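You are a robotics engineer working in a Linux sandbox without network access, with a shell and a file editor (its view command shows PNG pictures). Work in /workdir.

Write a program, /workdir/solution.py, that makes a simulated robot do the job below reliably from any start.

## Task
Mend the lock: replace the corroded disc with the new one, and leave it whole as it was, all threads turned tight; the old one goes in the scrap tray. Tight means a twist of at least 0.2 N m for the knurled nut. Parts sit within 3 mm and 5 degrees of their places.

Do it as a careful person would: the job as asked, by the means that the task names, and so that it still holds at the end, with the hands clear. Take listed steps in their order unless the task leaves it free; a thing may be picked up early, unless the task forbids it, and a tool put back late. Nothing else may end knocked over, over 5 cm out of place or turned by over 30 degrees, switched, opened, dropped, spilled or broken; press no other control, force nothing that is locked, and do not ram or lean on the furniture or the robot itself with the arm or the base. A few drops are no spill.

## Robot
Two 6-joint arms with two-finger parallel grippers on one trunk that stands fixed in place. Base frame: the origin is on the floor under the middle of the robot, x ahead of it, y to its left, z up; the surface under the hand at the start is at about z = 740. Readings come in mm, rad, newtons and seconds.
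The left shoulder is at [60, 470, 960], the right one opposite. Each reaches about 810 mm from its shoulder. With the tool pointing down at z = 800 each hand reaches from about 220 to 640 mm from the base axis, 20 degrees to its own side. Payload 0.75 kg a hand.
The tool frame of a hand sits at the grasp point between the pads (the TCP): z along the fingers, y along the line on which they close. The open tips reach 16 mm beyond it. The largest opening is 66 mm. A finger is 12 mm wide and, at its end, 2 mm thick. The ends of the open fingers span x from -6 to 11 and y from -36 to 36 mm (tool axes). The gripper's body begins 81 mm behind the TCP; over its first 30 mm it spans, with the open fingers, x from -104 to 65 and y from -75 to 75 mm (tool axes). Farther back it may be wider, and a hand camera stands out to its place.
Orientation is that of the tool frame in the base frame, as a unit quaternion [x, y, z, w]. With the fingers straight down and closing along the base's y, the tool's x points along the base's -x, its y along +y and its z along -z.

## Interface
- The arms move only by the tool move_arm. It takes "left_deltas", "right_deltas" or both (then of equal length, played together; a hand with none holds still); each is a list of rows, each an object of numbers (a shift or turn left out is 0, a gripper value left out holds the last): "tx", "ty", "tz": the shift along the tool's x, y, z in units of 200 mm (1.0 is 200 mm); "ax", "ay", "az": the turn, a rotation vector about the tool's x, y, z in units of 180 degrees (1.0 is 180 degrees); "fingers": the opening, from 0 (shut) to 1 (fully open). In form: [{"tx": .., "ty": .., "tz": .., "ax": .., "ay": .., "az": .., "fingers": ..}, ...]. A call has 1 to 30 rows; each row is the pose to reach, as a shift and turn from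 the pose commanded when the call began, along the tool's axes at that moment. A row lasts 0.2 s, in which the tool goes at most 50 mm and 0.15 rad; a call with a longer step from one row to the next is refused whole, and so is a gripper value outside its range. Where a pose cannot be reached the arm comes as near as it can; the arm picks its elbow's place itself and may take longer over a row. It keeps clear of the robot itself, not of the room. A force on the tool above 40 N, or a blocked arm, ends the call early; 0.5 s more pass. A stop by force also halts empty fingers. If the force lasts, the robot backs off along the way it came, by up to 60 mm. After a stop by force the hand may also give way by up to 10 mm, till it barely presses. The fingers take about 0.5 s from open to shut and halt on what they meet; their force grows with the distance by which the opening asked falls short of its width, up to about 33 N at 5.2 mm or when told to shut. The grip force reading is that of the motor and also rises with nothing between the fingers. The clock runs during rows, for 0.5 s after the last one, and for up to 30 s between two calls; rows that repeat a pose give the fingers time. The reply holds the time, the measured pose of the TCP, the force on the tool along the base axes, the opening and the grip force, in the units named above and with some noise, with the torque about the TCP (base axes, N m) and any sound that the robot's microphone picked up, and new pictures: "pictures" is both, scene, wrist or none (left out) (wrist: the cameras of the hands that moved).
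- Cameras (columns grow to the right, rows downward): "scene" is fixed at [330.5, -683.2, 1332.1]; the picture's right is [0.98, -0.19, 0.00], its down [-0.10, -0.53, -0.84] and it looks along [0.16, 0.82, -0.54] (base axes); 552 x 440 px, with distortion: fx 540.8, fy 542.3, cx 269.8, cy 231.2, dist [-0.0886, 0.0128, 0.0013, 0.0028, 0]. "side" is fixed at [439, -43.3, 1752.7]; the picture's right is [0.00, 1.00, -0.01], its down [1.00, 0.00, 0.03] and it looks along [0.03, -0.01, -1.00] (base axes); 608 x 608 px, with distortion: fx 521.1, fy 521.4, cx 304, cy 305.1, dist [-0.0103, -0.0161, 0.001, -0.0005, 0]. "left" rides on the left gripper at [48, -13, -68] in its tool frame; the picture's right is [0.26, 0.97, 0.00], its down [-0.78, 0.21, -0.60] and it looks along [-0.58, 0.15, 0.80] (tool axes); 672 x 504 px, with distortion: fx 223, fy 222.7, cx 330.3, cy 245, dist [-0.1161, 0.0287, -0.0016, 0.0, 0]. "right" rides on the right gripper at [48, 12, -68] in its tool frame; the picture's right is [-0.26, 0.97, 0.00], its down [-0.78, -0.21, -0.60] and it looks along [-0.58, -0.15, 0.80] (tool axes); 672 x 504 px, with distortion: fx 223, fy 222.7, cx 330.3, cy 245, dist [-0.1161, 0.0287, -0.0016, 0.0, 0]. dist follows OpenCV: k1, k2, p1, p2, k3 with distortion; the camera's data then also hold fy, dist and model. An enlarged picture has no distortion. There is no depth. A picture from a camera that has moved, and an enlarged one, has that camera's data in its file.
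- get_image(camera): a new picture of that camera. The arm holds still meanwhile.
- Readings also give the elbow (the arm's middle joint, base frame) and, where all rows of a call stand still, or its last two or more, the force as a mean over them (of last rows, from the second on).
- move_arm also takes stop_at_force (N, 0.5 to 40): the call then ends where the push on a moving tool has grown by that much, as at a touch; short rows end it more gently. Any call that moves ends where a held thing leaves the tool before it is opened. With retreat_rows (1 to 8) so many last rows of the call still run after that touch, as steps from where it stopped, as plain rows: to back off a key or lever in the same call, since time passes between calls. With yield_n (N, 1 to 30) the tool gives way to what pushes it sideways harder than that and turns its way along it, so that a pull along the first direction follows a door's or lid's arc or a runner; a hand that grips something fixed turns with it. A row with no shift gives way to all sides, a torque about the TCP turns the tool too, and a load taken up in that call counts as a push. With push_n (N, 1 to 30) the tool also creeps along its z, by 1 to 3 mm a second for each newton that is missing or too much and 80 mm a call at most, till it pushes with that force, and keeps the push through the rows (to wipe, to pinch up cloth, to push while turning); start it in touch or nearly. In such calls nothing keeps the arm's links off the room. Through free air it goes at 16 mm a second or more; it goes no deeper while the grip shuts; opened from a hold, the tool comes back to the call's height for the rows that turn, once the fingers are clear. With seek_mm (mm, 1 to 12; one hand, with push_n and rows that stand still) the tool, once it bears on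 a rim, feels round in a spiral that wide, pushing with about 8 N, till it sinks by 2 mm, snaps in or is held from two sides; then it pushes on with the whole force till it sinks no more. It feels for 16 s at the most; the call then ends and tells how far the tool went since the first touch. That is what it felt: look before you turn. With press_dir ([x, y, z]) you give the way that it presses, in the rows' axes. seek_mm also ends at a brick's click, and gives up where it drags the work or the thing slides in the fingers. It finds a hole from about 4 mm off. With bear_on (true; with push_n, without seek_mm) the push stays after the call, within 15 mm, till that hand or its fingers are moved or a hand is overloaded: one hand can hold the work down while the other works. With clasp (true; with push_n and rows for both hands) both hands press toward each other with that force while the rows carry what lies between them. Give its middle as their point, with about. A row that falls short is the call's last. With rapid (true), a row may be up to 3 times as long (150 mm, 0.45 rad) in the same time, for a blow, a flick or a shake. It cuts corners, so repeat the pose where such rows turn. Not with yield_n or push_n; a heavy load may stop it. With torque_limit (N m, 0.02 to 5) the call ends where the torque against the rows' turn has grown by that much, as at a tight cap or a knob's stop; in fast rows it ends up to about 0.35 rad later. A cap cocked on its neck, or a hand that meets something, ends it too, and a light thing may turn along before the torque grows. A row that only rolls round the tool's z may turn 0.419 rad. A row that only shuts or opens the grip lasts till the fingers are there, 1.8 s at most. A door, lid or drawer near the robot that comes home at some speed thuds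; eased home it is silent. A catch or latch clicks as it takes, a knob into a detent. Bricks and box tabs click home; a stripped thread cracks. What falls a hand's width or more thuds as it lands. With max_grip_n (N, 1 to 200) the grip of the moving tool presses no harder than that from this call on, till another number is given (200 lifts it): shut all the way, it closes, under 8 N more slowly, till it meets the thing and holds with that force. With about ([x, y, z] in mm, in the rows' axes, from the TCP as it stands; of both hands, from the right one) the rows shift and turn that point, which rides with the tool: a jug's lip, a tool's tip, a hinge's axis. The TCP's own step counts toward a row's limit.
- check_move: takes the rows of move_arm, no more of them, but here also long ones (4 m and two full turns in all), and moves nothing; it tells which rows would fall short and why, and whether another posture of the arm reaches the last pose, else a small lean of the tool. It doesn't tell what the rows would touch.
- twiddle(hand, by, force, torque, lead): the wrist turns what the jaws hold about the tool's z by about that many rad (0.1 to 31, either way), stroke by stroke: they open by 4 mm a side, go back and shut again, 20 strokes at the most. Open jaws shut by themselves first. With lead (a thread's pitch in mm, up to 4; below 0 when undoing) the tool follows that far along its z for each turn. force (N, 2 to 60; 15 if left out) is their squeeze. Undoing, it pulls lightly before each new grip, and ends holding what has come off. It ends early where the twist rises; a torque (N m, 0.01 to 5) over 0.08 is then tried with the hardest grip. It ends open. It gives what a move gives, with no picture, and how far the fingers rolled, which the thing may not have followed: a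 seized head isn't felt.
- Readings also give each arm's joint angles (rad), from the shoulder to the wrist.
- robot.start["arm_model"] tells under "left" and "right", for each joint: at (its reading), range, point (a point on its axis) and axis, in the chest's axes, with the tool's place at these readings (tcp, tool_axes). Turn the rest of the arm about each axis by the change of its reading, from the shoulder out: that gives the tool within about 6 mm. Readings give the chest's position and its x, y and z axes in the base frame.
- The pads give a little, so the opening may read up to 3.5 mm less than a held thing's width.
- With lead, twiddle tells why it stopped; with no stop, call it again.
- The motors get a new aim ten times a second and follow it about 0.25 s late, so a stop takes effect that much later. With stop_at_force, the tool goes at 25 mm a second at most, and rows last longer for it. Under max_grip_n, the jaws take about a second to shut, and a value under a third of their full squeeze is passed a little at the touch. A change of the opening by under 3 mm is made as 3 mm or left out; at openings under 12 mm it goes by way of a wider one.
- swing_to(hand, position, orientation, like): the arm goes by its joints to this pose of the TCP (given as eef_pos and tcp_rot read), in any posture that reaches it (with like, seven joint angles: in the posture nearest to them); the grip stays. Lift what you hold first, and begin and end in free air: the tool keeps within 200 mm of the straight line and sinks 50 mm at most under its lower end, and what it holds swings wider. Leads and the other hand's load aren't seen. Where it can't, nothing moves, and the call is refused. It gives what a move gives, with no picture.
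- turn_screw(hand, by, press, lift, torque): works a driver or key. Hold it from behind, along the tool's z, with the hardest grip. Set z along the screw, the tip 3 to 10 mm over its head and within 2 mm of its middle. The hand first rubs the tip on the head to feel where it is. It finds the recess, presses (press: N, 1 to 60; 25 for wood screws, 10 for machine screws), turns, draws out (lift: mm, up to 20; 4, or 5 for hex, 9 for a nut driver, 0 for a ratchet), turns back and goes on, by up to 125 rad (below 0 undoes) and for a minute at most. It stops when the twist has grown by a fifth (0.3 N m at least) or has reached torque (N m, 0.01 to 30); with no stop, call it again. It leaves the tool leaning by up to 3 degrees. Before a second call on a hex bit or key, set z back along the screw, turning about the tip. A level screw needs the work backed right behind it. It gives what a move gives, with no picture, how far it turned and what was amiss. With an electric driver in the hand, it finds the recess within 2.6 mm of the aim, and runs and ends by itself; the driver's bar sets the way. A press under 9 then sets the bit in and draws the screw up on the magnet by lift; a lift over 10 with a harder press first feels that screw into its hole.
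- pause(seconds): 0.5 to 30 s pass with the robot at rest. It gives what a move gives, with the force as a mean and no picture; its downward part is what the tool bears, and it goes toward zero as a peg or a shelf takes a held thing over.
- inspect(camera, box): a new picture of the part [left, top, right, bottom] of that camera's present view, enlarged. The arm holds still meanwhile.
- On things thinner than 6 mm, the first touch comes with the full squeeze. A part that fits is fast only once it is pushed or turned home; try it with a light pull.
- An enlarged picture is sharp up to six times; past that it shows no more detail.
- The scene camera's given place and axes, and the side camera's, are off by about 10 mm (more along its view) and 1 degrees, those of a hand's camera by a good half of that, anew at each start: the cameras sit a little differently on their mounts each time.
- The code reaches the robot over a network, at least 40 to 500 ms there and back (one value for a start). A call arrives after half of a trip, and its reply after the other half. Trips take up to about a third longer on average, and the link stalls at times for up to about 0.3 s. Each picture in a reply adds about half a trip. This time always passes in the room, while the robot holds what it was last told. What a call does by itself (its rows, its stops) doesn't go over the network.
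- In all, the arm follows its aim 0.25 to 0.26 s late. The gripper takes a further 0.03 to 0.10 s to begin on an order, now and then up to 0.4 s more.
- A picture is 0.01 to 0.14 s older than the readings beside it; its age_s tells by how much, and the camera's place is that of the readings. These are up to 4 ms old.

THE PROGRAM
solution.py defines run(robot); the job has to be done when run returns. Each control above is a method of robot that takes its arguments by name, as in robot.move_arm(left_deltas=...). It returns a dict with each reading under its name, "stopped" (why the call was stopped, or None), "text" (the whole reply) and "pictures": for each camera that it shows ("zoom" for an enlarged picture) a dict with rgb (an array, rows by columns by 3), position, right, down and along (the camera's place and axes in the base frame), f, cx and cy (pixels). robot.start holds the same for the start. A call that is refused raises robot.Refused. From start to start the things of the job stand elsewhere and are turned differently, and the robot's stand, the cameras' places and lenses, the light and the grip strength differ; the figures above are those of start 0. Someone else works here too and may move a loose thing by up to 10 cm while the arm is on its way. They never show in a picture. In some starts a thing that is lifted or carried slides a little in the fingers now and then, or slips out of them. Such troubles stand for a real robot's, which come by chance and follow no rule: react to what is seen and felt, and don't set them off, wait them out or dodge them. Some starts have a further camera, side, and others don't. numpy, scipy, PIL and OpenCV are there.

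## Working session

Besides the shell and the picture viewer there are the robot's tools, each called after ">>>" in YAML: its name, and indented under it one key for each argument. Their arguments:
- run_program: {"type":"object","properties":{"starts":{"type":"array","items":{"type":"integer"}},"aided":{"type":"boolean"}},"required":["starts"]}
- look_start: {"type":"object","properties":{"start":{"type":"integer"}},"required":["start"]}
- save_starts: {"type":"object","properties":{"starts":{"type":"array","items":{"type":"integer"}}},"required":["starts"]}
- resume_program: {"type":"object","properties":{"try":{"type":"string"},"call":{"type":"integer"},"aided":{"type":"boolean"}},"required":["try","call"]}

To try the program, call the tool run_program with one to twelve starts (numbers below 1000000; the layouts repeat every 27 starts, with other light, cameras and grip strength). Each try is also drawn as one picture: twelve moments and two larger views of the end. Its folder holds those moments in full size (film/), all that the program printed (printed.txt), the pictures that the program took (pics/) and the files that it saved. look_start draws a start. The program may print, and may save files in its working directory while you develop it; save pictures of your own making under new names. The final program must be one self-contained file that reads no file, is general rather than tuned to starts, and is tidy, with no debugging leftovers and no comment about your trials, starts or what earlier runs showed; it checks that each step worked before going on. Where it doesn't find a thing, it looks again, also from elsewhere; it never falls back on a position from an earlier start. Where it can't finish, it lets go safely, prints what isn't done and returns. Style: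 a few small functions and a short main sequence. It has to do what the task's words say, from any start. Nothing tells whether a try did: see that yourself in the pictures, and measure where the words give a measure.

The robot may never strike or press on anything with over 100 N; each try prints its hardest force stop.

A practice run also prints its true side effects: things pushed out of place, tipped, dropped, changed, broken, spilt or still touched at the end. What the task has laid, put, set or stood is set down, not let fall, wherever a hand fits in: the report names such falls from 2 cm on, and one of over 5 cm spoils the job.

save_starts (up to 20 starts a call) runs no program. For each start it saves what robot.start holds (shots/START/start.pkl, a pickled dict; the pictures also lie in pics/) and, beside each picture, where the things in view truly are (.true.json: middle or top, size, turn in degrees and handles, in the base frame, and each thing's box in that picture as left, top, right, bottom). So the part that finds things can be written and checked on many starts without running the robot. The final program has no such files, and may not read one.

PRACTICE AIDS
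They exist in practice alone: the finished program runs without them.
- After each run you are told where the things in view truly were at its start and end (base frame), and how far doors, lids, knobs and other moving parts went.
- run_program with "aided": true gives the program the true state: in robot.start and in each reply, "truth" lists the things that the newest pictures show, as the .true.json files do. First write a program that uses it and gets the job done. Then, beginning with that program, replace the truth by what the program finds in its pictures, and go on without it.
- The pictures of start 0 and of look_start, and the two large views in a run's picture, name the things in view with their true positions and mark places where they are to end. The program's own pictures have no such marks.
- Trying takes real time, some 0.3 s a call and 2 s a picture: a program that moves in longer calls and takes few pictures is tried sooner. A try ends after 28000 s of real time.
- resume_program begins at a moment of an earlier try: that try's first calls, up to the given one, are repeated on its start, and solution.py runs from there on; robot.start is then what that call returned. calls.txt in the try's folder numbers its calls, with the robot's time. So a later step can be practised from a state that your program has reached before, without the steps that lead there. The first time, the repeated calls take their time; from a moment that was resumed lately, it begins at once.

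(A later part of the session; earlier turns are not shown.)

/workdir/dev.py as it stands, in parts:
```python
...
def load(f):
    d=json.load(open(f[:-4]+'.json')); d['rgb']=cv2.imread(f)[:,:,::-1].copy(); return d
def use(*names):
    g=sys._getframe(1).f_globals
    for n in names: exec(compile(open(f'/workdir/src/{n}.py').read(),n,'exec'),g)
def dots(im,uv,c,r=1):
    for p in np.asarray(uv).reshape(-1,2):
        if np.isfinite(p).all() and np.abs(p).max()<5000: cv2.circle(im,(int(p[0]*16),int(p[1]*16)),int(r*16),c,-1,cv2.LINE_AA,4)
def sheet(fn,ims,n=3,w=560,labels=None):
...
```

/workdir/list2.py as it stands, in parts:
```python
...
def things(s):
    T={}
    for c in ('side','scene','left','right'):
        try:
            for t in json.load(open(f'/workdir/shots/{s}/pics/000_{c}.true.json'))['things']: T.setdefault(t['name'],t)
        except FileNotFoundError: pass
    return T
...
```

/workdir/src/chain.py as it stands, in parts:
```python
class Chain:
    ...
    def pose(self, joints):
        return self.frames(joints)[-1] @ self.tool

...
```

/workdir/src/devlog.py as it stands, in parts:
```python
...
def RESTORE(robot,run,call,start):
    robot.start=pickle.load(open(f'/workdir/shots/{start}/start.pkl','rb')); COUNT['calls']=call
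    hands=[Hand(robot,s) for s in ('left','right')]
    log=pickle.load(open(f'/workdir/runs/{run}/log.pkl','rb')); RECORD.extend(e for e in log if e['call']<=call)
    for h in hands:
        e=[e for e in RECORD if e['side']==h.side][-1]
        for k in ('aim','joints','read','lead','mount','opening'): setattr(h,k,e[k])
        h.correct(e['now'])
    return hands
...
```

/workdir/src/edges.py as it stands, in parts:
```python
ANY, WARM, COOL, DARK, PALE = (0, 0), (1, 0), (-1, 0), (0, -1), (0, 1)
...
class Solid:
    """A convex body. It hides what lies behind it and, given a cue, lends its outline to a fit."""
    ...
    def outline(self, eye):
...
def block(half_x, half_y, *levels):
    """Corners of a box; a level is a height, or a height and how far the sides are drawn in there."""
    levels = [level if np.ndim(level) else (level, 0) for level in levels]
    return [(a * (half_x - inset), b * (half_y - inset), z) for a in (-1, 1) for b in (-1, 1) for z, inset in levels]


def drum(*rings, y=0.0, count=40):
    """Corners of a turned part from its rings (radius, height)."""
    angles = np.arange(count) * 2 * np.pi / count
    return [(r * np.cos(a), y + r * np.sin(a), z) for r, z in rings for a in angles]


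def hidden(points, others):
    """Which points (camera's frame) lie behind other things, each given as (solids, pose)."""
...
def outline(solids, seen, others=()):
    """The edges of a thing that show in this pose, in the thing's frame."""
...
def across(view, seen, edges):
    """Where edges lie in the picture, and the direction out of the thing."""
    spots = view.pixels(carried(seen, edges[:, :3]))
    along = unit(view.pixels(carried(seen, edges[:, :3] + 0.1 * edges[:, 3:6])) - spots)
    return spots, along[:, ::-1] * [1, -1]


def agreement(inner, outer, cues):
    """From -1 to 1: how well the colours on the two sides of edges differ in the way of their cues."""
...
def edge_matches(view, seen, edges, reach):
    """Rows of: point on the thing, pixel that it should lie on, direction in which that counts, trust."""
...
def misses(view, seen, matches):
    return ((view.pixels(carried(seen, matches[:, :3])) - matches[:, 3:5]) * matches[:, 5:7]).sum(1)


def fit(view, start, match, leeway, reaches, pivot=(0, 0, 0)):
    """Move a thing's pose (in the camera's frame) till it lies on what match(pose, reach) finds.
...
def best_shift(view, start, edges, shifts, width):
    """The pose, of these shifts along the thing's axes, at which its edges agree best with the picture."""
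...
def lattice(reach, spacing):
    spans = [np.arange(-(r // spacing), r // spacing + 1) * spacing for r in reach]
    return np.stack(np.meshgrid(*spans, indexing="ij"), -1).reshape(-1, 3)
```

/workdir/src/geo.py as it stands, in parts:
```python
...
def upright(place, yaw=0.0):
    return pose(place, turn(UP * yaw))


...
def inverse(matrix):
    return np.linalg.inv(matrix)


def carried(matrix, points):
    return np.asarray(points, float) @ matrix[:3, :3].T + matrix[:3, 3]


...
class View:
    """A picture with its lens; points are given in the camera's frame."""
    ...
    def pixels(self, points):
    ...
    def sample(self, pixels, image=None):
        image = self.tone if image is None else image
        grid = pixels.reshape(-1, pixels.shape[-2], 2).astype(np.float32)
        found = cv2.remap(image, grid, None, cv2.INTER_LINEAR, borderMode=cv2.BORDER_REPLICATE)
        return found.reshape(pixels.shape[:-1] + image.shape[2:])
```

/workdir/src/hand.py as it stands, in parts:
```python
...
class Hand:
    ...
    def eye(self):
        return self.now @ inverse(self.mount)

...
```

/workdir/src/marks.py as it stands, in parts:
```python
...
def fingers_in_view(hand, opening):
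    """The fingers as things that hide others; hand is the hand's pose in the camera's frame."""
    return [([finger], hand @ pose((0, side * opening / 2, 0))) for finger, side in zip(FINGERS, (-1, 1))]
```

```bash
cd /workdir; cat dev.py mm.py list2.py; cat src/e4.py src/e6.py src/e7.py src/e8.py; cat an9.py; ls runs
```

```text
import json,pickle,sys,glob
import numpy as np,cv2
np.set_printoptions(precision=2, suppress=True, linewidth=170)
def load(f):
    d=json.load(open(f[:-4]+'.json')); d['rgb']=cv2.imread(f)[:,:,::-1].copy(); return d
def use(*names):
    g=sys._getframe(1).f_globals
    for n in names: exec(compile(open(f'/workdir/src/{n}.py').read(),n,'exec'),g)
def dots(im,uv,c,r=1):
    for p in np.asarray(uv).reshape(-1,2):
        if np.isfinite(p).all() and np.abs(p).max()<5000: cv2.circle(im,(int(p[0]*16),int(p[1]*16)),int(r*16),c,-1,cv2.LINE_AA,4)
def sheet(fn,ims,n=3,w=560,labels=None):
    out=[]
    for k,im in enumerate(ims):
        h=int(w*0.76); s=min(w/im.shape[1],h/im.shape[0]); im=cv2.resize(im,None,fx=s,fy=s,interpolation=cv2.INTER_AREA if s<1 else cv2.INTER_CUBIC)
        c=np.zeros((h,w,3),np.uint8); c[:im.shape[0],:im.shape[1]]=im[:h,:w]
        if labels: cv2.putText(c,str(labels[k]),(5,18),0,0.55,(255,0,255),2)
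        out.append(c)
    while len(out)%n: out.append(np.zeros_like(out[0]))
    cv2.imwrite(fn,np.vstack([np.hstack(out[i:i+n]) for i in range(0,len(out),n)])[:,:,::-1])
from dev import *
fs=sys.argv[4:]
sheet(sys.argv[1],[cv2.imread(f)[:,:,::-1] for f in fs],int(sys.argv[2]),int(sys.argv[3]),[f.split('/')[-1][:-4] for f in fs])
import json,numpy as np
def things(s):
    T={}
    for c in ('side','scene','left','right'):
        try:
            for t in json.load(open(f'/workdir/shots/{s}/pics/000_{c}.true.json'))['things']: T.setdefault(t['name'],t)
        except FileNotFoundError: pass
    return T
if __name__=='__main__':
  for s in range(27):
    T=things(s); d=np.array(T['disc']['centre']); lk=np.array(T['lock cover']['centre']); x=''
    if 'leaflet' in T:
        lf=T['leaflet']; a=np.radians(lf['yaw']); u=np.array([np.cos(a),np.sin(a)]); n=np.array([-u[1],u[0]])
        rel=d[:2]-lf['centre'][:2]; rl=lk[:2]-lf['centre'][:2]
        x=('leaf',lf['centre'][:2],lf['yaw'],'disc along',round(rel@u),'front',round(-rel@n-96),'lock front',round(-rl@n-96))
    print(s,d[:2],'yaw',T['disc']['yaw'],'L',round(np.hypot(d[0]-60,d[1]-470)),'R',round(np.hypot(d[0]-60,d[1]+470)),'lock y',lk[1],*x,'tray',T['scrap tray']['centre'][:2],T['scrap tray']['yaw'],[k for k in T if k not in('disc','leaflet','lock cover','scrap tray','scrap','lock knob','knurled nut')])
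def knob(y,z=51): return Solid(drum((12.65,z),(12.65,z+10.5),(12.28,z+15.4),(11.8,z+16.3),y=y),WARM)
WOOD=Solid(block(41.3,124,0,29,(30,1)),WARM,3); COVERED=Solid(block(27,104,30,50),COOL,3)
NUTS=[Solid(drum((14,50),(14,64),y=STUD)),Solid(drum((14.1,63.99),(14.1,64),y=STUD),PALE,opaque=False)]
def sight(h,lock,S,y,coarse=False,numerals=True,extra=()):
    v=h.look(carried(lock,[(a,y+b,z) for a in(-45,45) for b in(-60,60) for z in (30,68)]),0); F=h.fingers()+list(extra); T=inverse(h.eye)@lock
    if coarse: T,m=best_shift(v,T,outline(S,T,F),lattice([21,21,15],1.5),4)
    def match(T,r): return np.vstack([edge_matches(v,T,outline(S,T,F),r)]+([numeral_matches(v,T,50,[(S[2:],T)]+F,5)] if numerals else []))
    T,sh=fit(v,T,match,[10]*3+[.06]*3 if coarse else [3]*3+[.015]*3,[14,10,6,4,3] if coarse else [10,6,4,3],(0,y,60))
    old=h.now; h.correct(lock@inverse(T)@h.mount); d=gap(old,h.now); SAY('sight',round(sh,2),d[:3],np.degrees(d[3:]),'err',h.error[:3],np.degrees(h.error[3:]),'at',carried(inverse(lock),h.now[:3,3]))
    DRAW(v,T,match(T,3),f'{sh:.2f}')
def run(robot):
    robot=Counting(robot)
    try: main(robot)
    finally: DUMP()
def main(robot):
    L,R=Hand(robot,'left'),Hand(robot,'right'); lock=pose([467,22.5,740])
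    for h,y in ((L,1),(R,-1)):
        p=(300,300*y,850); h.move(leaning(p,h.heading(p)+0.9*y,0)); print(h.find_fingers())
    R.move(leaning((300,-300,930),0.5,0))
    S=[WOOD,COVERED]+NUTS+[knob(y) for y in SPINDLES]
    for k,y in enumerate(SPINDLES):
        p=carried(lock,(0,y,54.5)); G=leaning(p,L.heading(p),np.radians([6,10,16][k]))
        L.move(raised(G,70),opening=44); sight(L,lock,S,y,True)
        L.move(raised(G,22)); sight(L,lock,S,y); L.settle(raised(G,22)); 
        VERBOSE[0]=True
        L.move(G,pace=8); L.settle(G); sight(L,lock,S,y); L.settle(G)
        L.grip(0); sight(L,lock,S,y); L.look([p+[0,0,8]],50)
        a=L.now
        if k==0:
            sl,_=L.chain.slopes(L.joints); dq=np.linalg.solve(sl,[0,0,1,0,0,0]); 
            for i in range(14):
                L.send([L.aim+dq*4]) 
                if L.now[2,3]>a[2,3]+15: break
        L.move(raised(a,28),pace=5,free=False); L.look([p+[0,0,8],p+[0,0,30]],50)
        S=S[:4]+[knob(y) for y in SPINDLES[k+1:]]
        p=np.array([375,190-60*k,743.5]); G=leaning(p,L.heading(p),np.radians([6,10,16][k]))
        L.move(raised(G,80),raised(G,10)); L.settle(raised(G,10)); L.move(G,pace=3); L.look([p+[0,0,8]],50); L.move(raised(G,-3),pace=3,free=False); L.look([p+[0,0,8]],50)
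        L.grip(44); L.move(raised(G,25),pace=10); L.look([p+[0,0,8]],50); L.move(raised(G,90))
        VERBOSE[0]=False
    p=carried(lock,(0,0,54.5)); G=leaning(p,L.heading(p),0.25); L.move(raised(G,40),opening=66); sight(L,lock,S,26); L.look(carried(lock,[(0,26,55)]),50)
    L.move(leaning((300,250,930),-0.6,0))
    p=carried(lock,(0,STUD,53.5)); G=leaning(p,R.heading(p),0.1)
    R.move(raised(G,70),opening=44); sight(R,lock,S,-40,True); R.move(raised(G,22)); sight(R,lock,S,-50); R.look([p],50)
    SAY('state',[(h.mount.tolist(),h.error.tolist()) for h in (L,R)][:0])
def about(point,angle): return pose(point)@upright((0,0,0),angle)@pose(-np.asarray(point))
def main(robot):
    L,R=RESTORE(robot,'010_start0',187,0); lock=pose([467,22.5,740]); VERBOSE[0]=True
    S=[WOOD,COVERED]+NUTS
    p=carried(lock,(0,STUD,53.5)); G=leaning(p,R.heading(p),0.33); A=1.05; z=3.5
    R.move(raised(about(p,-A)@G,z)); R.look([p+[0,0,8]],50)
    for k in range(34):
        R.grip(0); 
        a=R.now; z0=a[2,3]
        R.move(about(p,2*A)@a,raised(about(p,2*A)@a,4),free=False); SAY('stroke',k,TRUE(robot,'nut'),'rise',R.now[2,3]-z0)
        if R.now[2,3]-z0>2.5: break
        R.grip(40); z+=1/3
        R.move(raised(about(p,-A)@G,z))
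    R.look([p+[0,0,8]],50)
    R.move(raised(R.now,20),pace=5,free=False); R.look([p+[0,0,8]],50); SAY(TRUE(robot,'nut'))
def main(robot):
    L,R=RESTORE(robot,'011_start0',237,0); lock=pose([467,22.5,740]); VERBOSE[0]=True
    R.move(raised(R.now,40))
    p=np.array([390,-240,743.0]); G=leaning(p,R.heading(p)+0.5,0.33)
    R.move(raised(G,110),raised(G,12)); R.look([p+[0,0,8]],60); R.move(raised(G,-2),pace=3,free=False); SAY(TRUE(robot,'nut'))
    R.grip(44); R.move(raised(G,25),pace=10); R.look([p+[0,0,8]],60); SAY(TRUE(robot,'nut')); R.move(raised(G,110))
    S=[WOOD,COVERED]
    p=carried(lock,(0,0,36)); G=leaning(p,np.pi/2,0.5)
    R.move(raised(G,80),opening=66); sight(R,lock,S,0,True); R.move(raised(G,30)); sight(R,lock,S,10); R.move(G,pace=8); sight(R,lock,S,10)
    R.grip(0); R.look(); a=R.now
    R.move(raised(a,25),pace=4,free=False); SAY(TRUE(robot,'cover')); R.look(); R.move(raised(a,70)); R.look()
    p=np.array([360,-70,744.0]); G=leaning(p,np.pi/2,0.5)
    R.move(raised(G,100),raised(G,12)); R.look(); R.move(raised(G,-2),pace=3,free=False); SAY(TRUE(robot,'cover'))
    R.grip(66); R.move(raised(G,30),pace=10); R.look(); SAY(TRUE(robot,'cover')); R.move(raised(G,120))
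    R.move(leaning((300,-300,930),0.5,0))
    robot.inspect(camera='scene',box=[215,235,335,340]); robot.inspect(camera='side',box=[250,265,390,370])
    for k,y in enumerate(SPINDLES):
        p=carried(lock,(0,y,40)); G=leaning(p,L.heading(p),0.25)
        L.move(raised(G,60),opening=44); L.look(carried(lock,[(a,y+b,z) for a in(-45,45) for b in(-60,60) for z in (30,68)]),0)
        L.move(raised(G,30)); L.look([p],60)
    print(robot.last.get('truth'))
    L.move(raised(G,90))
def main(robot):
    L,R=Hand(robot,'left'),Hand(robot,'right'); T={t['name']:t for t in robot.start['truth']}
    lock=pose([467,72.5 if T['lock cover']['centre'][1]>50 else 22.5,740])
    for h,y in ((L,1),(R,-1)):
        h.move(leaning((290,390*y,880),0,0)); print(h.find_fingers())
        h.move(leaning((330,310*y,980),-0.85*y,0.5)); h.look()
    S=[WOOD,COVERED]+NUTS+[knob(y) for y in SPINDLES]
    for k,y in list(enumerate(SPINDLES))[::2]:
        p=carried(lock,(0,y,54.5)); G=leaning(p,L.heading(p),np.radians([8,10,18][k]))
        L.move(raised(G,70),opening=44); sight(L,lock,S,y,True)
        for rep in range(2):
            L.move(raised(G,30)); sight(L,lock,S,y)
            L.move(raised(G,16),pace=8); a=L.now; SAY('landed',gap(raised(G,16),a)[:3])
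            for i in range(2): L.note(robot.pause(seconds=0.5)); SAY('  creep',gap(a,L.now)[:3])
            VERBOSE[0]=True; SAY('goal',G[:3,3]); L.trim(raised(G,16)); VERBOSE[0]=False; SAY('trimmed',gap(raised(G,16),L.now)[:3])
            a=L.now; L.move(raised(a,-12),pace=5); SAY('down',gap(raised(a,-12),L.now)[:3]); L.move(raised(G,50))
    L.move(leaning((330,310,980),-0.85,0.5))
    d=np.array(T['disc']['centre']); d[2]=743; h=L if d[1]>0 else R; far=np.linalg.norm(d[:2]-h.chain.points[0,:2])
    G=leaning(d,h.heading(d),np.arcsin(np.clip((far-570)/216,0.15,0.6)))
    h.move(raised(G,170),raised(G,90),opening=50); h.look([d+[a,b,0] for a in(-60,60) for b in(-60,60)],0)
    h.move(raised(G,40)); h.look([d+[a,b,0] for a in(-30,30) for b in(-30,30)],0); h.move(raised(G,170))
from dev import *
use('geo','edges','chain','marks')
def camT(s):
    M=np.array([[0.256*s,0.967,0],[-0.776,0.206*s,-0.596],[-0.576,0.153*s,0.803]]).T
    return pose([47.6,-12.7*s,-67.6],Rotation.from_matrix(M).as_matrix())
TIP=pose([3.6,0,16])
def handeye(f,s,w):
    v=View(load(f)); E=finger_edges(w); T,m=best_shift(v,inverse(camT(s))@TIP,E,lattice([16,14,18],1.5),4)
    T,sh=fit(v,T,lambda T,r:edge_matches(v,T,E,r),[10,10,10,.005,.005,.005],[8,5,3,2]); print('hand',inverse(T)[:3,3],m,sh); return T
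def model(g):
    wx,wy,wz,wb,r1,z1,r2,z2,r3,z3,nr=g
    return [Solid(block(wx,wy,0,wz-wb,(wz,wb)),WARM,3),Solid(block(27,104,30,50),COOL,3),Solid(drum((nr,50),(nr,64),y=STUD)),Solid(drum((nr,63.99),(nr,64),y=STUD),PALE,opaque=False)]+[Solid(drum((r1,51),(r1,z1),(r2,z2),(r3,z3),y=y),WARM) for y in SPINDLES]
g0=np.array([42,124,30,1,12.5,61,12,66,11,67,13.7])
def lockfit(v,T,S,F,coarse=True,lee=(10,.06)):
    if coarse: T,m=best_shift(v,T,outline(S,T,F),lattice([21,21,15],1.5),4)
    def match(T,r): return np.vstack([edge_matches(v,T,outline(S,T,F),r),numeral_matches(v,T,50,[(S[2:],T)]+F,5)])
    T,sh=fit(v,T,match,[lee[0]]*3+[lee[1]]*3,[14,10,6,4,3] if coarse else [3,3],(0,0,60))
    return T,sh,match(T,3)
if __name__=='__main__':
    H={1:handeye('runs/006_start0/pics/006_zoom.png',1,65.9),-1:handeye('runs/006_start0/pics/021_zoom.png',-1,65.9)}
    data=[(f'runs/006_start0/pics/{n:03d}_zoom.png',s,H[s]) for n,s in ((40,1),(44,1),(47,1),(51,1),(55,1),(63,-1))]
    fs=sorted(glob.glob('runs/007_start4/pics/*zoom.png')); H4=handeye(fs[0],1,65.9); data+=[(f,1,H4) for f in fs[1:20:6]]
    S=model(g0); V=[];ims=[]
    for f,s,h in data:
        v=View(load(f)); tip=v.read@inverse(camT(s))@TIP; F=fingers_in_view(h,66)
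        T,sh,m=lockfit(v,h@inverse(tip)@pose([467,22.5,740]),S,F); V.append([v,T,F,tip,h])
        d=gap(tip,pose([467,22.5,740])@inverse(T)@h); print(f[-12:],round(sh,2),d[:3],np.degrees(d[3:]))
    g=g0.copy()
    for it in range(4):
        # coordinate descent on the shape
        for k in range(len(g)):
            def cost(gk):
                gg=g.copy();gg[k]=gk;S=model(gg);c=[]
                for v,T,F,_,_ in V:
                    m=edge_matches(v,T,outline([S[0]] if k<4 else S[3:4] if k==10 else S[4:],T,F+([(S[1:],T)] if k<4 else [])),4); c+=list(m[:,7]/(1+misses(v,T,m)**2))
                return np.mean(c)
            c=g[k]+np.array([-1,-.4,-.15,0,.15,.4,1])*(1 if it<2 else .4); g[k]=c[np.argmax([cost(x) for x in c])]
        S=model(g); print(g)
        for e in V: e[1],sh,m=lockfit(e[0],e[1],S,e[2],False)
    for v,T,F,tip,h in V:
        T,sh,m=lockfit(v,T,S,F,False); d=gap(tip,pose([467,22.5,740])@inverse(T)@h); print(round(sh,2),d[:3],np.degrees(d[3:]))
        im=v.rgb.copy(); ok=(m[:,7]>0)&(np.abs(misses(v,T,m))<1.5); uv=v.pixels(carried(T,m[:,:3])); dots(im,uv[ok],(0,255,0)); dots(im,uv[~ok],(255,0,0)); ims.append(im)
    sheet('v/a.png',[ims[i] for i in (0,2,4,6)],2,700)
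003_start0
004_start0
005_start0
006_start0
007_start0
007_start4
008_start0
009_start0
010_start0
011_start0
012_start0
013_start1
013_start14
013_start17
013_start19
013_start22
013_start24
013_start5
013_start7
014_start0
014_start1
014_start2
014_start3
014_start4
014_start5
014_start6
014_start7
```

View /workdir/start0/pics/000_scene.png

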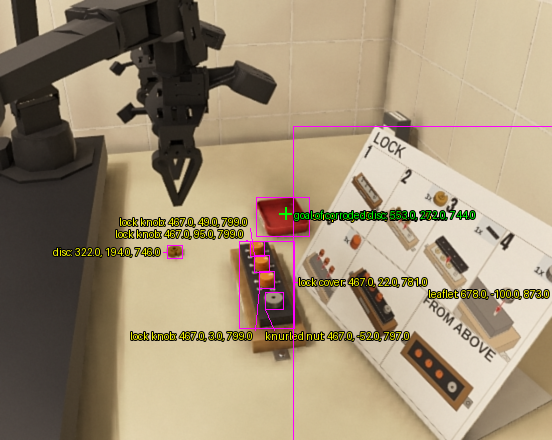

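```bash
cd /workdir; ls runs/012_start0/pics | grep png | tail -20; python3 mm.py v/a.png 3 600 $(ls runs/012_start0/pics/*zoom.png | tail -6)
```

```text
282_zoom.png
285_zoom.png
289_zoom.png
292_zoom.png
295_zoom.png
297_zoom.png
299_right.png
301_right.png
303_right.png
305_right.png
309_right.png
312_zoom.png
313_zoom.png
316_zoom.png
318_zoom.png
320_zoom.png
322_zoom.png
324_zoom.png
326_zoom.png
```

View /workdir/v/a.png

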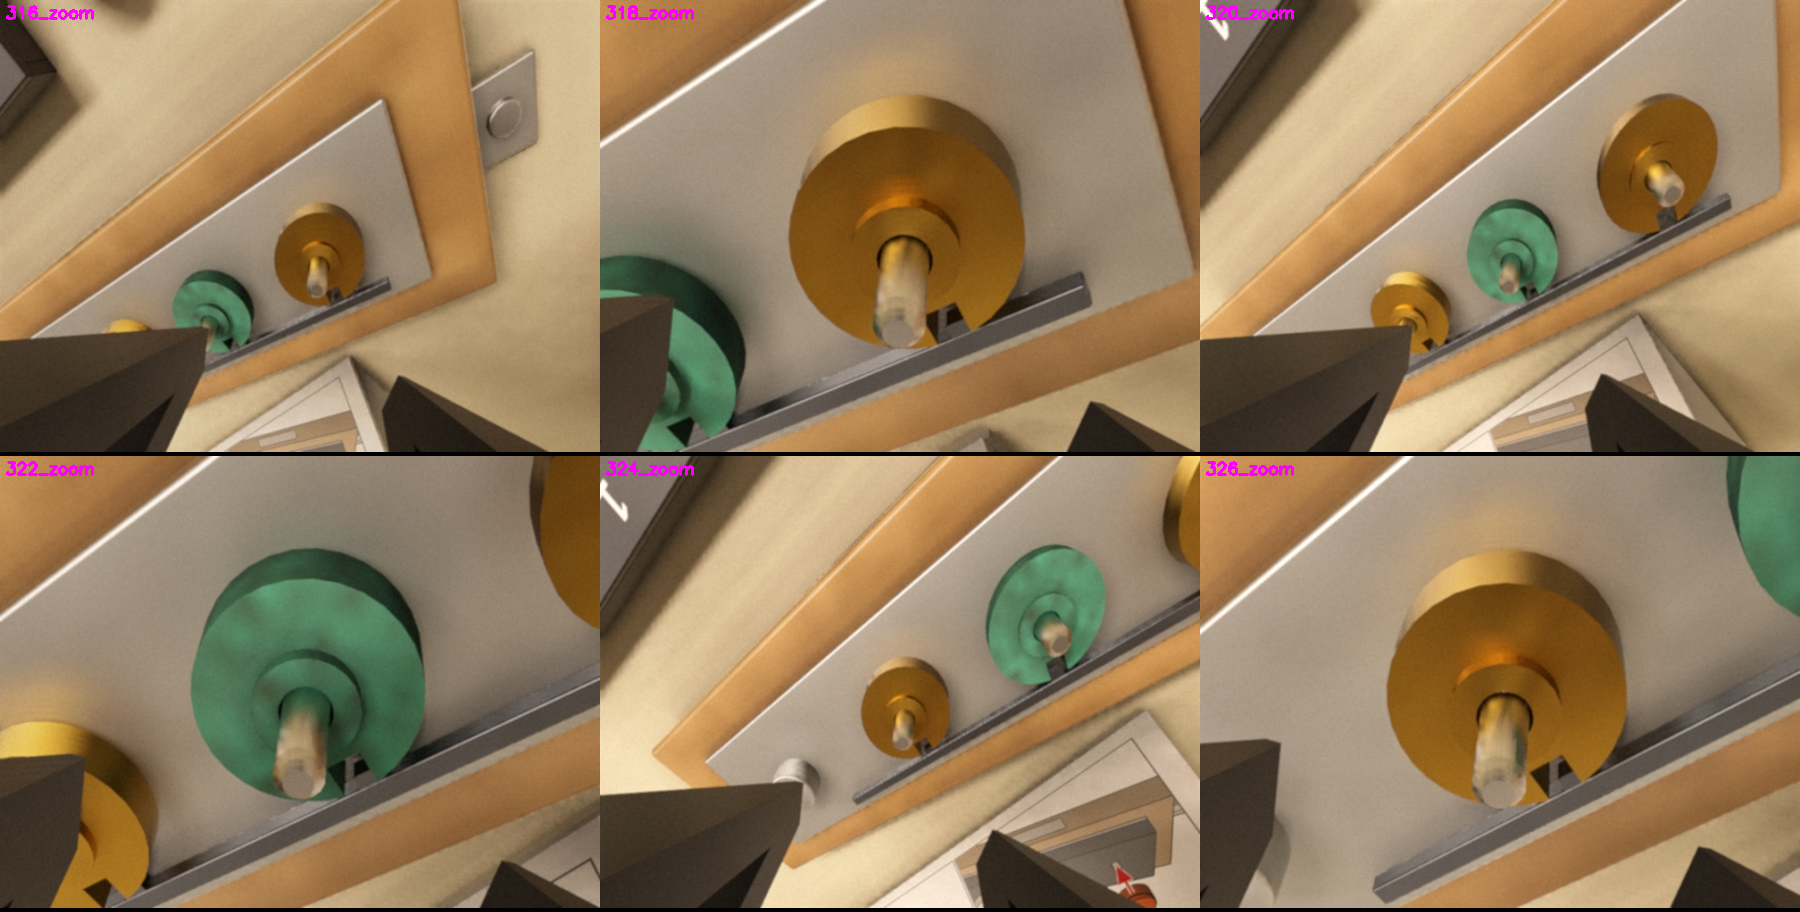

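```bash
cd /workdir; python3 mm.py v/a.png 4 450 $(for s in 1 5 7 14 17 19 22 24; do ls runs/013_start$s/pics/*zoom.png | tail -1; done) $(ls runs/008_start0/pics/*zoom.png | sed -n '6,13p') runs/011_start0/pics/230_zoom.png runs/012_start0/pics/282_zoom.png runs/012_start0/pics/285_zoom.png runs/012_start0/pics/289_zoom.png; ls runs/012_start0/pics/*.png | head -30
```

```text
runs/012_start0/pics/282_zoom.png
runs/012_start0/pics/285_zoom.png
runs/012_start0/pics/289_zoom.png
runs/012_start0/pics/292_zoom.png
runs/012_start0/pics/295_zoom.png
runs/012_start0/pics/297_zoom.png
runs/012_start0/pics/299_right.png
runs/012_start0/pics/301_right.png
runs/012_start0/pics/303_right.png
runs/012_start0/pics/305_right.png
runs/012_start0/pics/309_right.png
runs/012_start0/pics/312_zoom.png
runs/012_start0/pics/313_zoom.png
runs/012_start0/pics/316_zoom.png
runs/012_start0/pics/318_zoom.png
runs/012_start0/pics/320_zoom.png
runs/012_start0/pics/322_zoom.png
runs/012_start0/pics/324_zoom.png
runs/012_start0/pics/326_zoom.png
```

View /workdir/v/a.png

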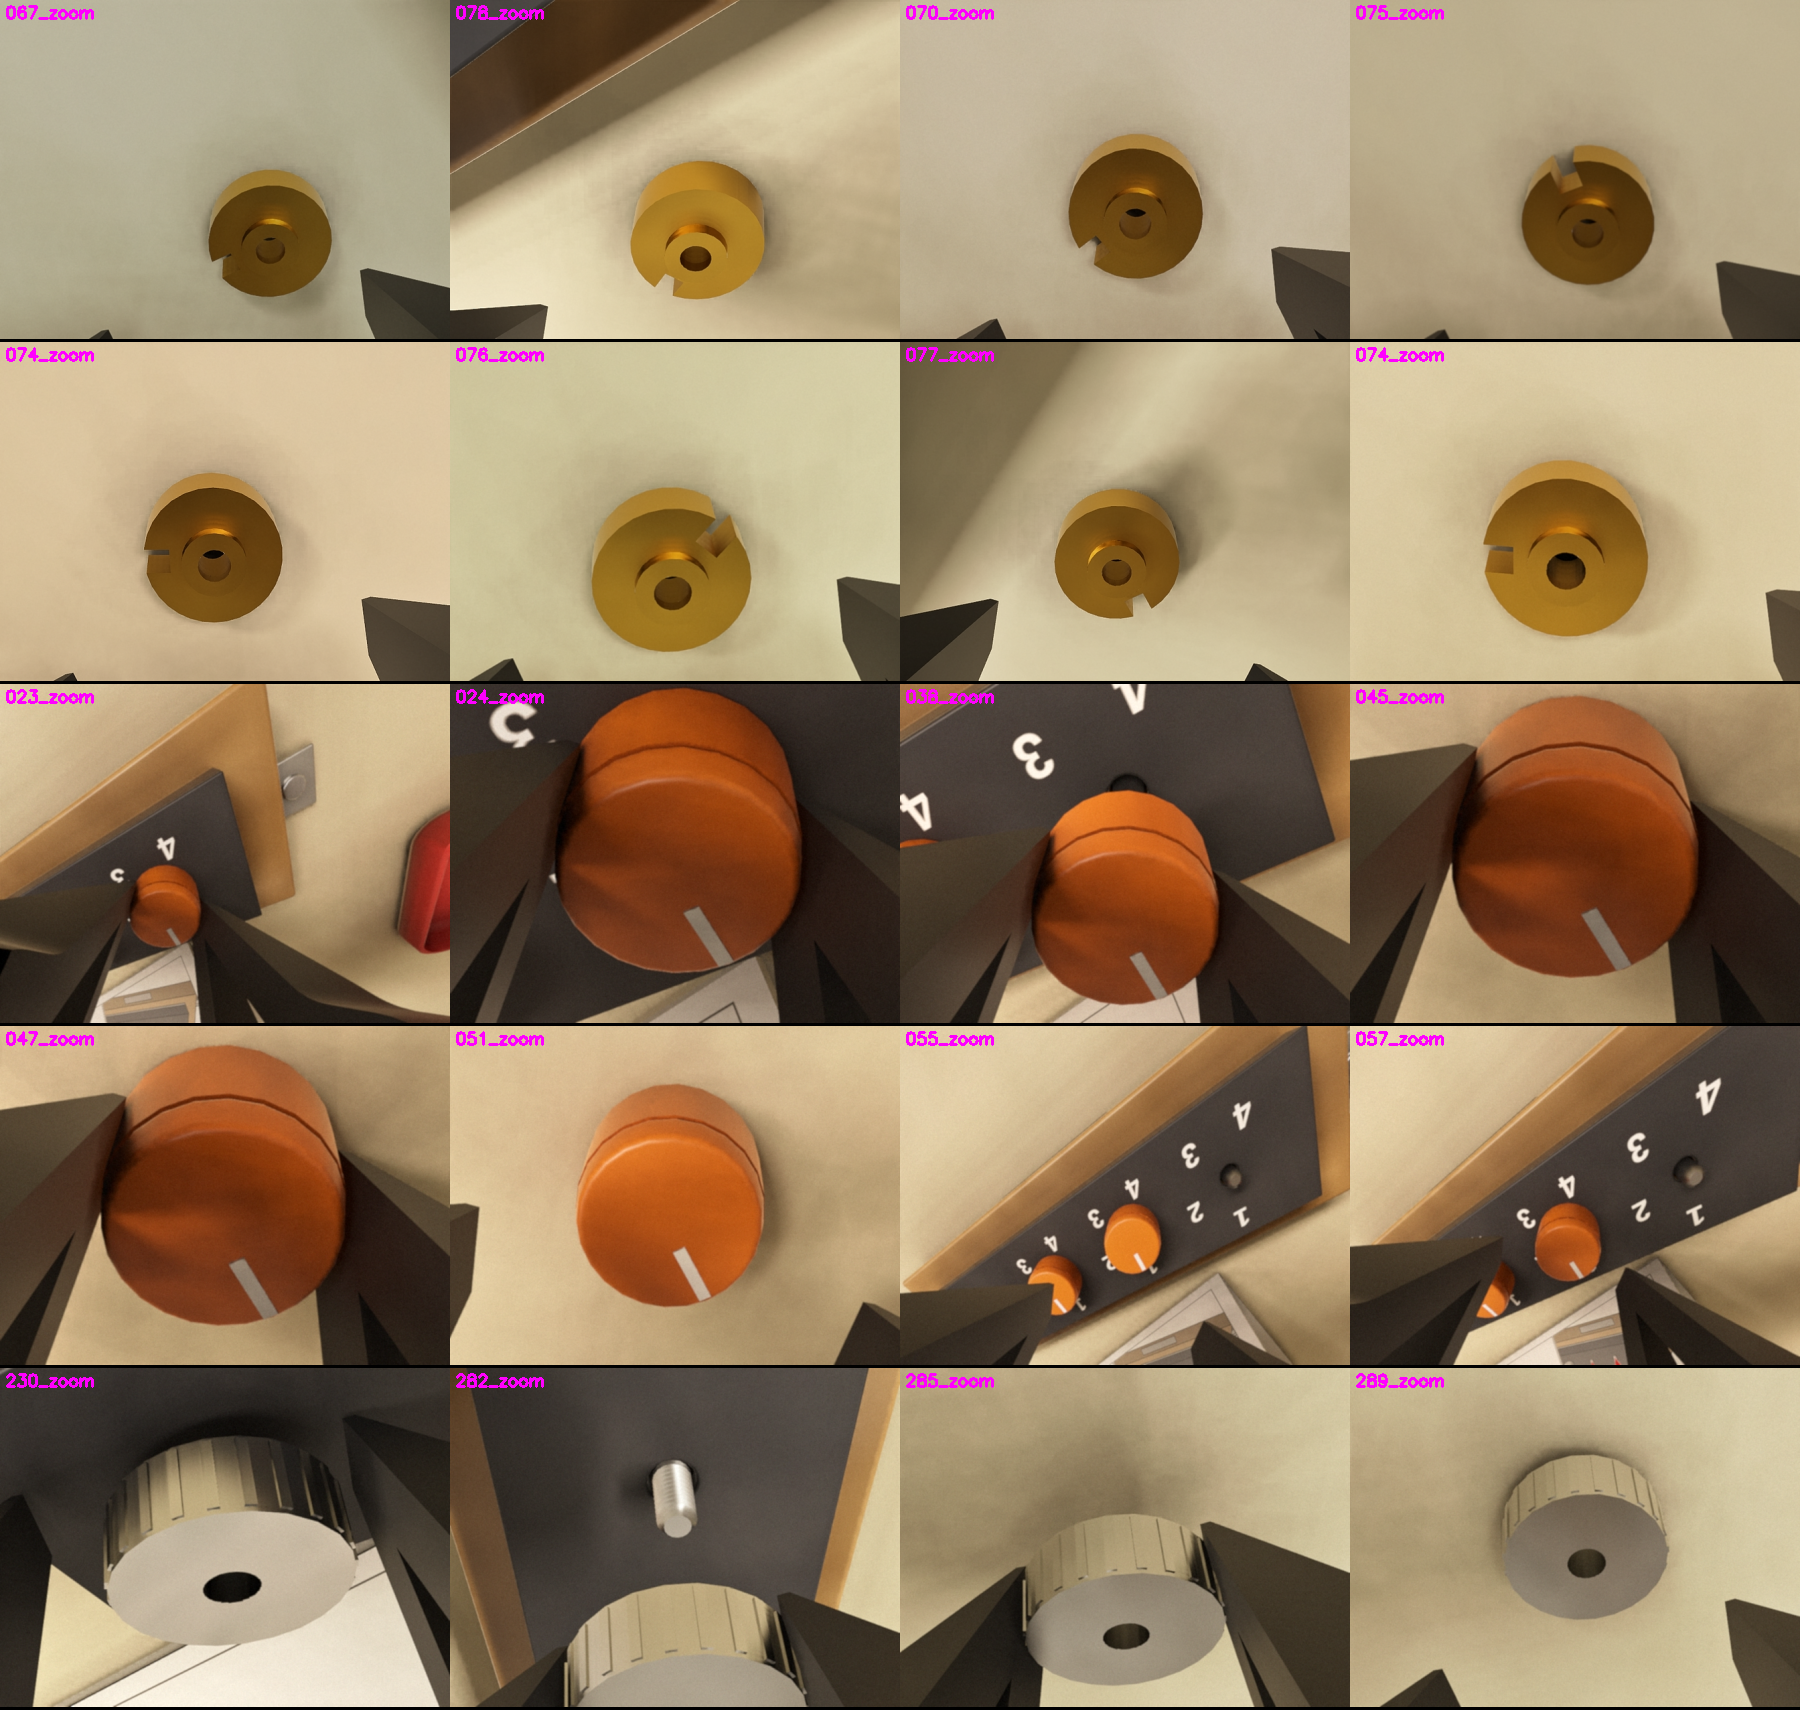

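```bash
cd /workdir; python3 list2.py; python3 - <<'E'
import pickle,json
s=pickle.load(open('/workdir/shots/0/start.pkl','rb'))
print(s['arm_model']['left']['range'])
print(open('/workdir/runs/012_start0/calls.txt').read()[-1500:])
E
ls runs/012_start0; tail -c 1500 runs/012_start0/printed.txt
```

```text
0 [322. 194.] yaw -169.0 L 381 R 714 lock y 22.0 leaf [678.0, -100.0] -75.0 disc along -376 front 172 lock front 76 tray [553.0, 272.0] -88.0 []
1 [ 277. -110.] yaw -108.0 L 619 R 420 lock y 72.0 leaf [746.0, 110.0] -87.0 disc along 195 front 384 lock front 185 tray [411.0, 363.0] -109.0 []
2 [ 517. -255.] yaw 178.0 L 857 R 505 lock y 23.0 leaf [719.0, 52.0] -108.0 disc along 354 front 1 lock front 135 tray [387.0, 233.0] -61.0 []
3 [ 401. -229.] yaw 157.0 L 778 R 418 lock y 22.0 leaf [780.0, -88.0] -99.0 disc along 199 front 256 lock front 230 tray [512.0, 274.0] -52.0 []
4 [ 294. -137.] yaw -87.0 L 651 R 407 lock y 22.0 tray [474.0, 341.0] -120.0 []
5 [553.  17.] yaw -146.0 L 670 R 693 lock y 22.0 tray [411.0, 283.0] -126.0 []
6 [329. -19.] yaw -92.0 L 558 R 525 lock y 72.0 tray [413.0, 360.0] -115.0 []
7 [ 458. -182.] yaw -117.0 L 764 R 491 lock y 22.0 leaf [750.0, 49.0] -94.0 disc along 251 front 179 lock front 184 tray [440.0, 276.0] -55.0 []
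8 [559. 113.] yaw -176.0 L 614 R 767 lock y 22.0 leaf [738.0, 45.0] -86.0 disc along -80 front 78 lock front 176 tray [385.0, 306.0] -76.0 []
9 [267. -39.] yaw 79.0 L 549 R 478 lock y 22.0 leaf [692.0, 148.0] -108.0 disc along 309 front 250 lock front 79 tray [448.0, 292.0] -89.0 []
10 [296.  94.] yaw -15.0 L 444 R 611 lock y 22.0 leaf [806.0, 123.0] -95.0 disc along 73 front 410 lock front 233 tray [429.0, 310.0] -58.0 []
11 [ 421. -192.] yaw -147.0 L 754 R 456 lock y 23.0 leaf [699.0, 139.0] -106.0 disc along 395 front 80 lock front 95 tray [427.0, 288.0] -104.0 []
12 [564. -82.] yaw 159.0 L 747 R 636 lock y 22.0 tray [374.0, 270.0] -74.0 []
13 [ 289. -123.] yaw 163.0 L 636 R 416 lock y 23.0 tray [508.0, 336.0] -91.0 []
14 [ 422. -163.] yaw 141.0 L 729 R 475 lock y 23.0 tray [532.0, 272.0] -114.0 []
15 [ 545. -141.] yaw 14.0 L 780 R 586 lock y 22.0 leaf [733.0, -3.0] -74.0 disc along 81 front 123 lock front 153 tray [440.0, 270.0] -52.0 []
16 [557.  17.] yaw -46.0 L 672 R 696 lock y 22.0 tray [410.0, 278.0] -85.0 []
17 [ 463. -232.] yaw -166.0 L 809 R 468 lock y 23.0 tray [425.0, 271.0] -116.0 []
18 [ 514. -132.] yaw -151.0 L 754 R 566 lock y 22.0 leaf [712.0, 63.0] -83.0 disc along 169 front 124 lock front 152 tray [422.0, 298.0] -89.0 []
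19 [ 615. -213.] yaw 58.0 L 880 R 612 lock y 23.0 leaf [731.0, 135.0] -87.0 disc along 341 front 38 lock front 173 tray [437.0, 287.0] -96.0 []
20 [ 544. -136.] yaw 34.0 L 776 R 588 lock y 22.0 tray [491.0, 315.0] -91.0 []
21 [ 517. -165.] yaw 51.0 L 782 R 549 lock y 22.0 leaf [706.0, -97.0] -75.0 disc along 17 front 104 lock front 104 tray [454.0, 255.0] -89.0 []
22 [249.  56.] yaw -113.0 L 455 R 559 lock y 22.0 tray [434.0, 269.0] -104.0 []
23 [348.  11.] yaw -144.0 L 542 R 561 lock y 73.0 tray [443.0, 331.0] -96.0 []
24 [ 549. -296.] yaw 173.0 L 909 R 519 lock y 22.0 leaf [745.0, 66.0] -73.0 disc along 289 front 197 lock front 183 tray [372.0, 247.0] -88.0 []
25 [ 434. -165.] yaw -76.0 L 737 R 483 lock y 23.0 tray [445.0, 341.0] -53.0 []
26 [ 394. -158.] yaw -168.0 L 711 R 457 lock y 22.0 leaf [752.0, 137.0] -76.0 disc along 200 front 323 lock front 208 tray [359.0, 263.0] -102.0 []
[[-3.05433, 3.05433], [-1.81514, 1.22173], [0.0, 0.0], [0.03491, 3.10669], [-3.05433, 3.05433], [-1.8326, 2.19911], [-3.05433, 3.05433]]
9 466.2 s move_arm
210 467.9 s move_arm
211 469.6 s move_arm
212 476.6 s move_arm
213 478.1 s move_arm
214 479.7 s move_arm
215 486.6 s move_arm
216 488.5 s move_arm
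217 490.1 s move_arm
218 496.9 s move_arm
219 498.3 s move_arm
220 499.9 s move_arm
221 506.7 s move_arm
222 508.6 s move_arm
223 510.2 s move_arm
224 517.0 s move_arm
225 518.5 s move_arm
226 520.1 s move_arm
227 526.9 s move_arm
228 528.7 s move_arm
229 530.3 s move_arm
230 537.1 s move_arm
231 538.5 s move_arm
232 540.1 s move_arm
233 546.9 s move_arm
234 549.0 s move_arm
235 549.3 s inspect
236 551.7 s move_arm
237 552.0 s inspect
238 553.8 s move_arm
239 558.4 s move_arm
240 558.7 s inspect
241 561.3 s move_arm
242 564.2 s move_arm
243 566.2 s move_arm
244 566.5 s inspect
245 568.6 s move_arm
246 572.7 s move_arm
247 573.0 s inspect
248 575.9 s move_arm
249 576.2 s inspect
250 578.5 s move_arm
251 578.8 s inspect
252 580.7 s move_arm
253 581.0 s get_image
254 583.9 s move_arm
255 584.2 s get_image
256 585.9 s move_arm
257 586.2 s get_image
258 590.3 s move_arm
259 590.5 s get_image
260 593.4 s move_arm
261 595.8 s move_arm
262 597.6 s move_arm
263 597.8 s get_image
264 599.9 s move_arm
265 604.4 s move_arm
266 604.7 s inspect
267 605.2 s inspect
268 608.9 s move_arm
269 609.3 s inspect
270 610.8 s move_arm
271 611.1 s inspect
272 612.9 s move_arm
273 613.1 s inspect
274 614.6 s move_arm
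275 614.9 s inspect
276 616.7 s move_arm
277 617.0 s inspect
278 618.5 s move_arm
279 618.9 s inspect
280 621.0 s move_arm

calls.txt
d0247_001.jpg
d0249_002.jpg
d0251_003.jpg
film
film.png
log.pkl
pics
printed.txt
solution.py
t_top_z': [740.0, 751.0]}, {'name': 'disc', 'centre': [467.0, 3.0, 779.0], 'size': [30.0, 30.0, 12.0], 'yaw': -90.0, 'tilt': 0, 'foot_top_z': [773.0, 785.0]}, {'name': 'lock cover', 'centre': [361.0, -68.0, 749.0], 'size': [208.0, 54.0, 18.0], 'yaw': -90.0, 'tilt': 0, 'foot_top_z': [740.0, 758.0]}, {'name': 'knurled nut', 'centre': [392.0, -237.0, 747.0], 'size': [28.0, 28.0, 14.0], 'yaw': -34.0, 'tilt': 0, 'foot_top_z': [740.0, 754.0]}, {'name': 'lock knob', 'centre': [375.0, 188.0, 748.0], 'size': [25.0, 25.0, 17.0], 'yaw': -91.0, 'tilt': 0, 'foot_top_z': [740.0, 757.0]}, {'name': 'lock knob', 'centre': [375.0, 127.0, 748.0], 'size': [25.0, 25.0, 17.0], 'yaw': -93.0, 'tilt': 0, 'foot_top_z': [740.0, 757.0]}, {'name': 'lock knob', 'centre': [374.0, 68.0, 748.0], 'size': [25.0, 25.0, 17.0], 'yaw': -93.0, 'tilt': 0, 'foot_top_z': [740.0, 757.0]}, {'name': 'corroded disc', 'centre': [467.0, 49.0, 779.0], 'size': [30.0, 30.0, 12.0], 'yaw': -90.0, 'tilt': 0, 'foot_top_z': [773.0, 785.0]}, {'name': 'scrap', 'top': [553.0, 272.0, 744.0], 'size': [114.0, 84.0], 'yaw': -88.0}, {'name': 'leaflet', 'centre': [678.0, -100.0, 873.0], 'size': [420.0, 193.0, 265.0], 'yaw': -75.0, 'tilt': 0, 'foot_top_z': [740.0, 1005.0]}, {'name': 'scrap tray', 'centre': [553.0, 272.0, 751.0], 'size': [120.0, 90.0, 22.0], 'yaw': -88.0, 'tilt': 0, 'foot_top_z': [740.0, 762.0]}]
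 [280] l t621.0 p [468.85   3.33 871.51] lead [ -1. -36.  -3.  -1.  -1.   6.] F [-0.9  1.3 -3.4] T [-0.1  -0.04 -0.01] w 43.9 0.0 
```

```bash
cd /workdir; cat > src/parts.py <<'E'


def face(corners, cue, spacing=1.0):
    """A flat mark, hole or face on a part, which hides nothing."""
    return Solid([(x, y, z - k) for x, y, z in corners for k in (0, 0.01)], cue, spacing, opaque=False)


def slot(inner, outer, half, height):
    return [(x, y, height) for x in (inner, outer) for y in (-half, half)]


class Kind:
    """A sort of part. Its origin is the middle of its underside; x points to its notch or mark, the key."""

    def __init__(self, name, solids, key, radius, height, hold, opening):
        self.name, self.solids, self.key = name, solids + [key] * (key is not None), key
        self.radius, self.height, self.hold, self.opening = radius, height, hold, opening


def disc(name, cue):
    solids = [Solid(drum((15, 0), (15, 9)), cue, 1.5), Solid(drum((7, 9), (7, 12))),
              face(drum((15, 9)), ANY, 1.5), face(drum((3.3, 12), count=20), ANY)]
    return Kind(name, solids, face(slot(10, 14.8, 2.5, 9.05), ANY, 0.6), 15, 12, 2.5, 38)


KNOB = Kind("knob", [Solid(drum((12.65, 0), (12.65, 10.5), (12.28, 15.4), (11.8, 16.3)), WARM, 1.5)],
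            face(slot(5.5, 11.6, 1.0, 16.35), COOL, 0.6), 12.65, 16.3, 4.0, 40)
NUT = Kind("nut", [Solid(drum((14, 0), (14, 14)), ANY, 2.5), face(drum((13.9, 14.05)), ANY, 1.5),
                   face(drum((3.0, 14.05), count=20), DARK)], None, 14, 14, 4.0, 42)
NEW_DISC, OLD_DISC = disc("new disc", WARM), disc("corroded disc", COOL)
COVER = Kind("cover", [Solid(block(27, 104, 0, 18), COOL, 3)], None, 27, 18, 4.0, 66)


def keyed(view, seen, kind, others):
    """The part turned about its axis to where its notch or mark shows, and how clearly it does."""
    edges = kind.key.outline(inverse(seen)[:3, 3])
    turned, merits = [seen @ upright((0, 0, 0), yaw) for yaw in np.radians(np.arange(0, 360, 2))], []
    for option in turned:
        spots, normals = across(view, option, edges)
        width = 0.6 * view.focal[0] / option[2, 3]
        inner, outer = view.sample(spots - width * normals), view.sample(spots + width * normals)
        clear = np.minimum(np.linalg.norm(inner - outer, axis=1) / 25, 1) * agreement(inner, outer, edges[:, 6:])
        merits.append(np.mean(clear * (edges[:, 0] < edges[:, 0].max() - 0.1)))
    merits = np.array(merits) * ~hidden(np.array([carried(option, edges[:, :3].mean(0)) for option in turned]), others)
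    return turned[merits.argmax()], merits.max()


def fit_part(view, start, kind, others, reach, tilt):
    """A round part's pose in the camera's frame, from a start that is right to within reach (mm)."""
    body = [solid for solid in kind.solids if solid is not kind.key]
    scale = view.focal[0] / start[2, 3]
    shifts = lattice((reach, reach, min(reach, 6)), max(0.6, reach / 12))
    seen, _ = best_shift(view, start, outline(body, start, others), shifts, max(3, 0.8 * scale))
    def match(solids):
        return lambda seen, reach: edge_matches(view, seen, outline(solids, seen, others), reach)

    middle = (0, 0, kind.height / 2)
    seen, share = fit(view, seen, match(body), [4, 4, 4, tilt, tilt, 1e-3], (14, 9, 6, 4, 3), middle)
    if kind.key is not None:
        seen, clear = keyed(view, seen, kind, others)
        seen, _ = fit(view, seen, match(kind.solids), [1, 1, 1, tilt / 3, tilt / 3, 0.1], (4, 3, 3), middle)
        return seen, share, clear
    return seen, share, 1
E
cat > an11.py <<'E'
from dev import *
use('geo','edges','chain','marks','hand','parts')
from list2 import things
import time
def LOG(*a): pass
def looks(run):
    log=pickle.load(open(f'runs/{run}/log.pkl','rb')); L=[e for e in log if e['kind']=='look']
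    fs=sorted(glob.glob(f'runs/{run}/pics/*.png')); return list(zip(L[-len(fs):],fs))
def draw(v,T,S,F):
    m=edge_matches(v,T,outline(S,T,F),3); im=v.rgb.copy(); ok=(m[:,7]>0)&(np.abs(misses(v,T,m))<1.5); uv=v.pixels(carried(T,m[:,:3])); dots(im,uv[ok],(0,255,0),1.3); dots(im,uv[~ok],(255,0,0),1.3); return im
if __name__=='__main__':
  ims=[]
  for s in (1,5,7,14,17,19,22,24):
    e,f=looks(f'013_start{s}')[-1]; v=View(load(f)); d=things(s)['disc']; eye=e['now']@inverse(e['mount']); F=fingers_in_view(e['mount'],e['opening'])
    t=time.time(); T,sh,cl=fit_part(v,inverse(eye)@pose([*d['centre'][:2],740]),NEW_DISC,F,14,0.06); P=eye@T
    print(s,round(sh,2),round(cl,2),P[:3,3]-[*d['centre'][:2],740],np.degrees(P[:2,2]),round((np.degrees(np.arctan2(P[1,0],P[0,0]))-90-d['yaw']+180)%360-180,1),round(time.time()-t,2))
    ims.append(draw(v,T,NEW_DISC.solids,F)[150:,150:620])
  sheet('v/a.png',ims,4,450)
E
python3 an11.py
```

```text
1 0.21 0.48 [-13.04 -12.79  -7.36] [-0.26  1.66] 106.4 0.36
5 0.41 0.47 [-1.44  4.22 -9.14] [ 5.18 -3.31] -155.6 0.27
7 0.31 0.41 [-14.88   6.02  -8.02] [ 1.76 -2.38] 67.7 0.28
14 0.22 0.35 [-11.4   -5.24   5.55] [-0.99 -0.85] 74.3 0.28
17 0.24 0.47 [-12.92   8.61  -6.44] [3.21 0.56] 164.0 0.27
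19 0.24 0.55 [-12.12  -3.7   -6.35] [1.18 0.77] -83.9 0.29
22 0.28 0.51 [-14.01  15.87  -3.94] [0.63 0.08] 159.4 0.28
24 0.31 0.32 [-14.02  14.73  -5.77] [ 0.2 -1.5] 91.2 0.34
```

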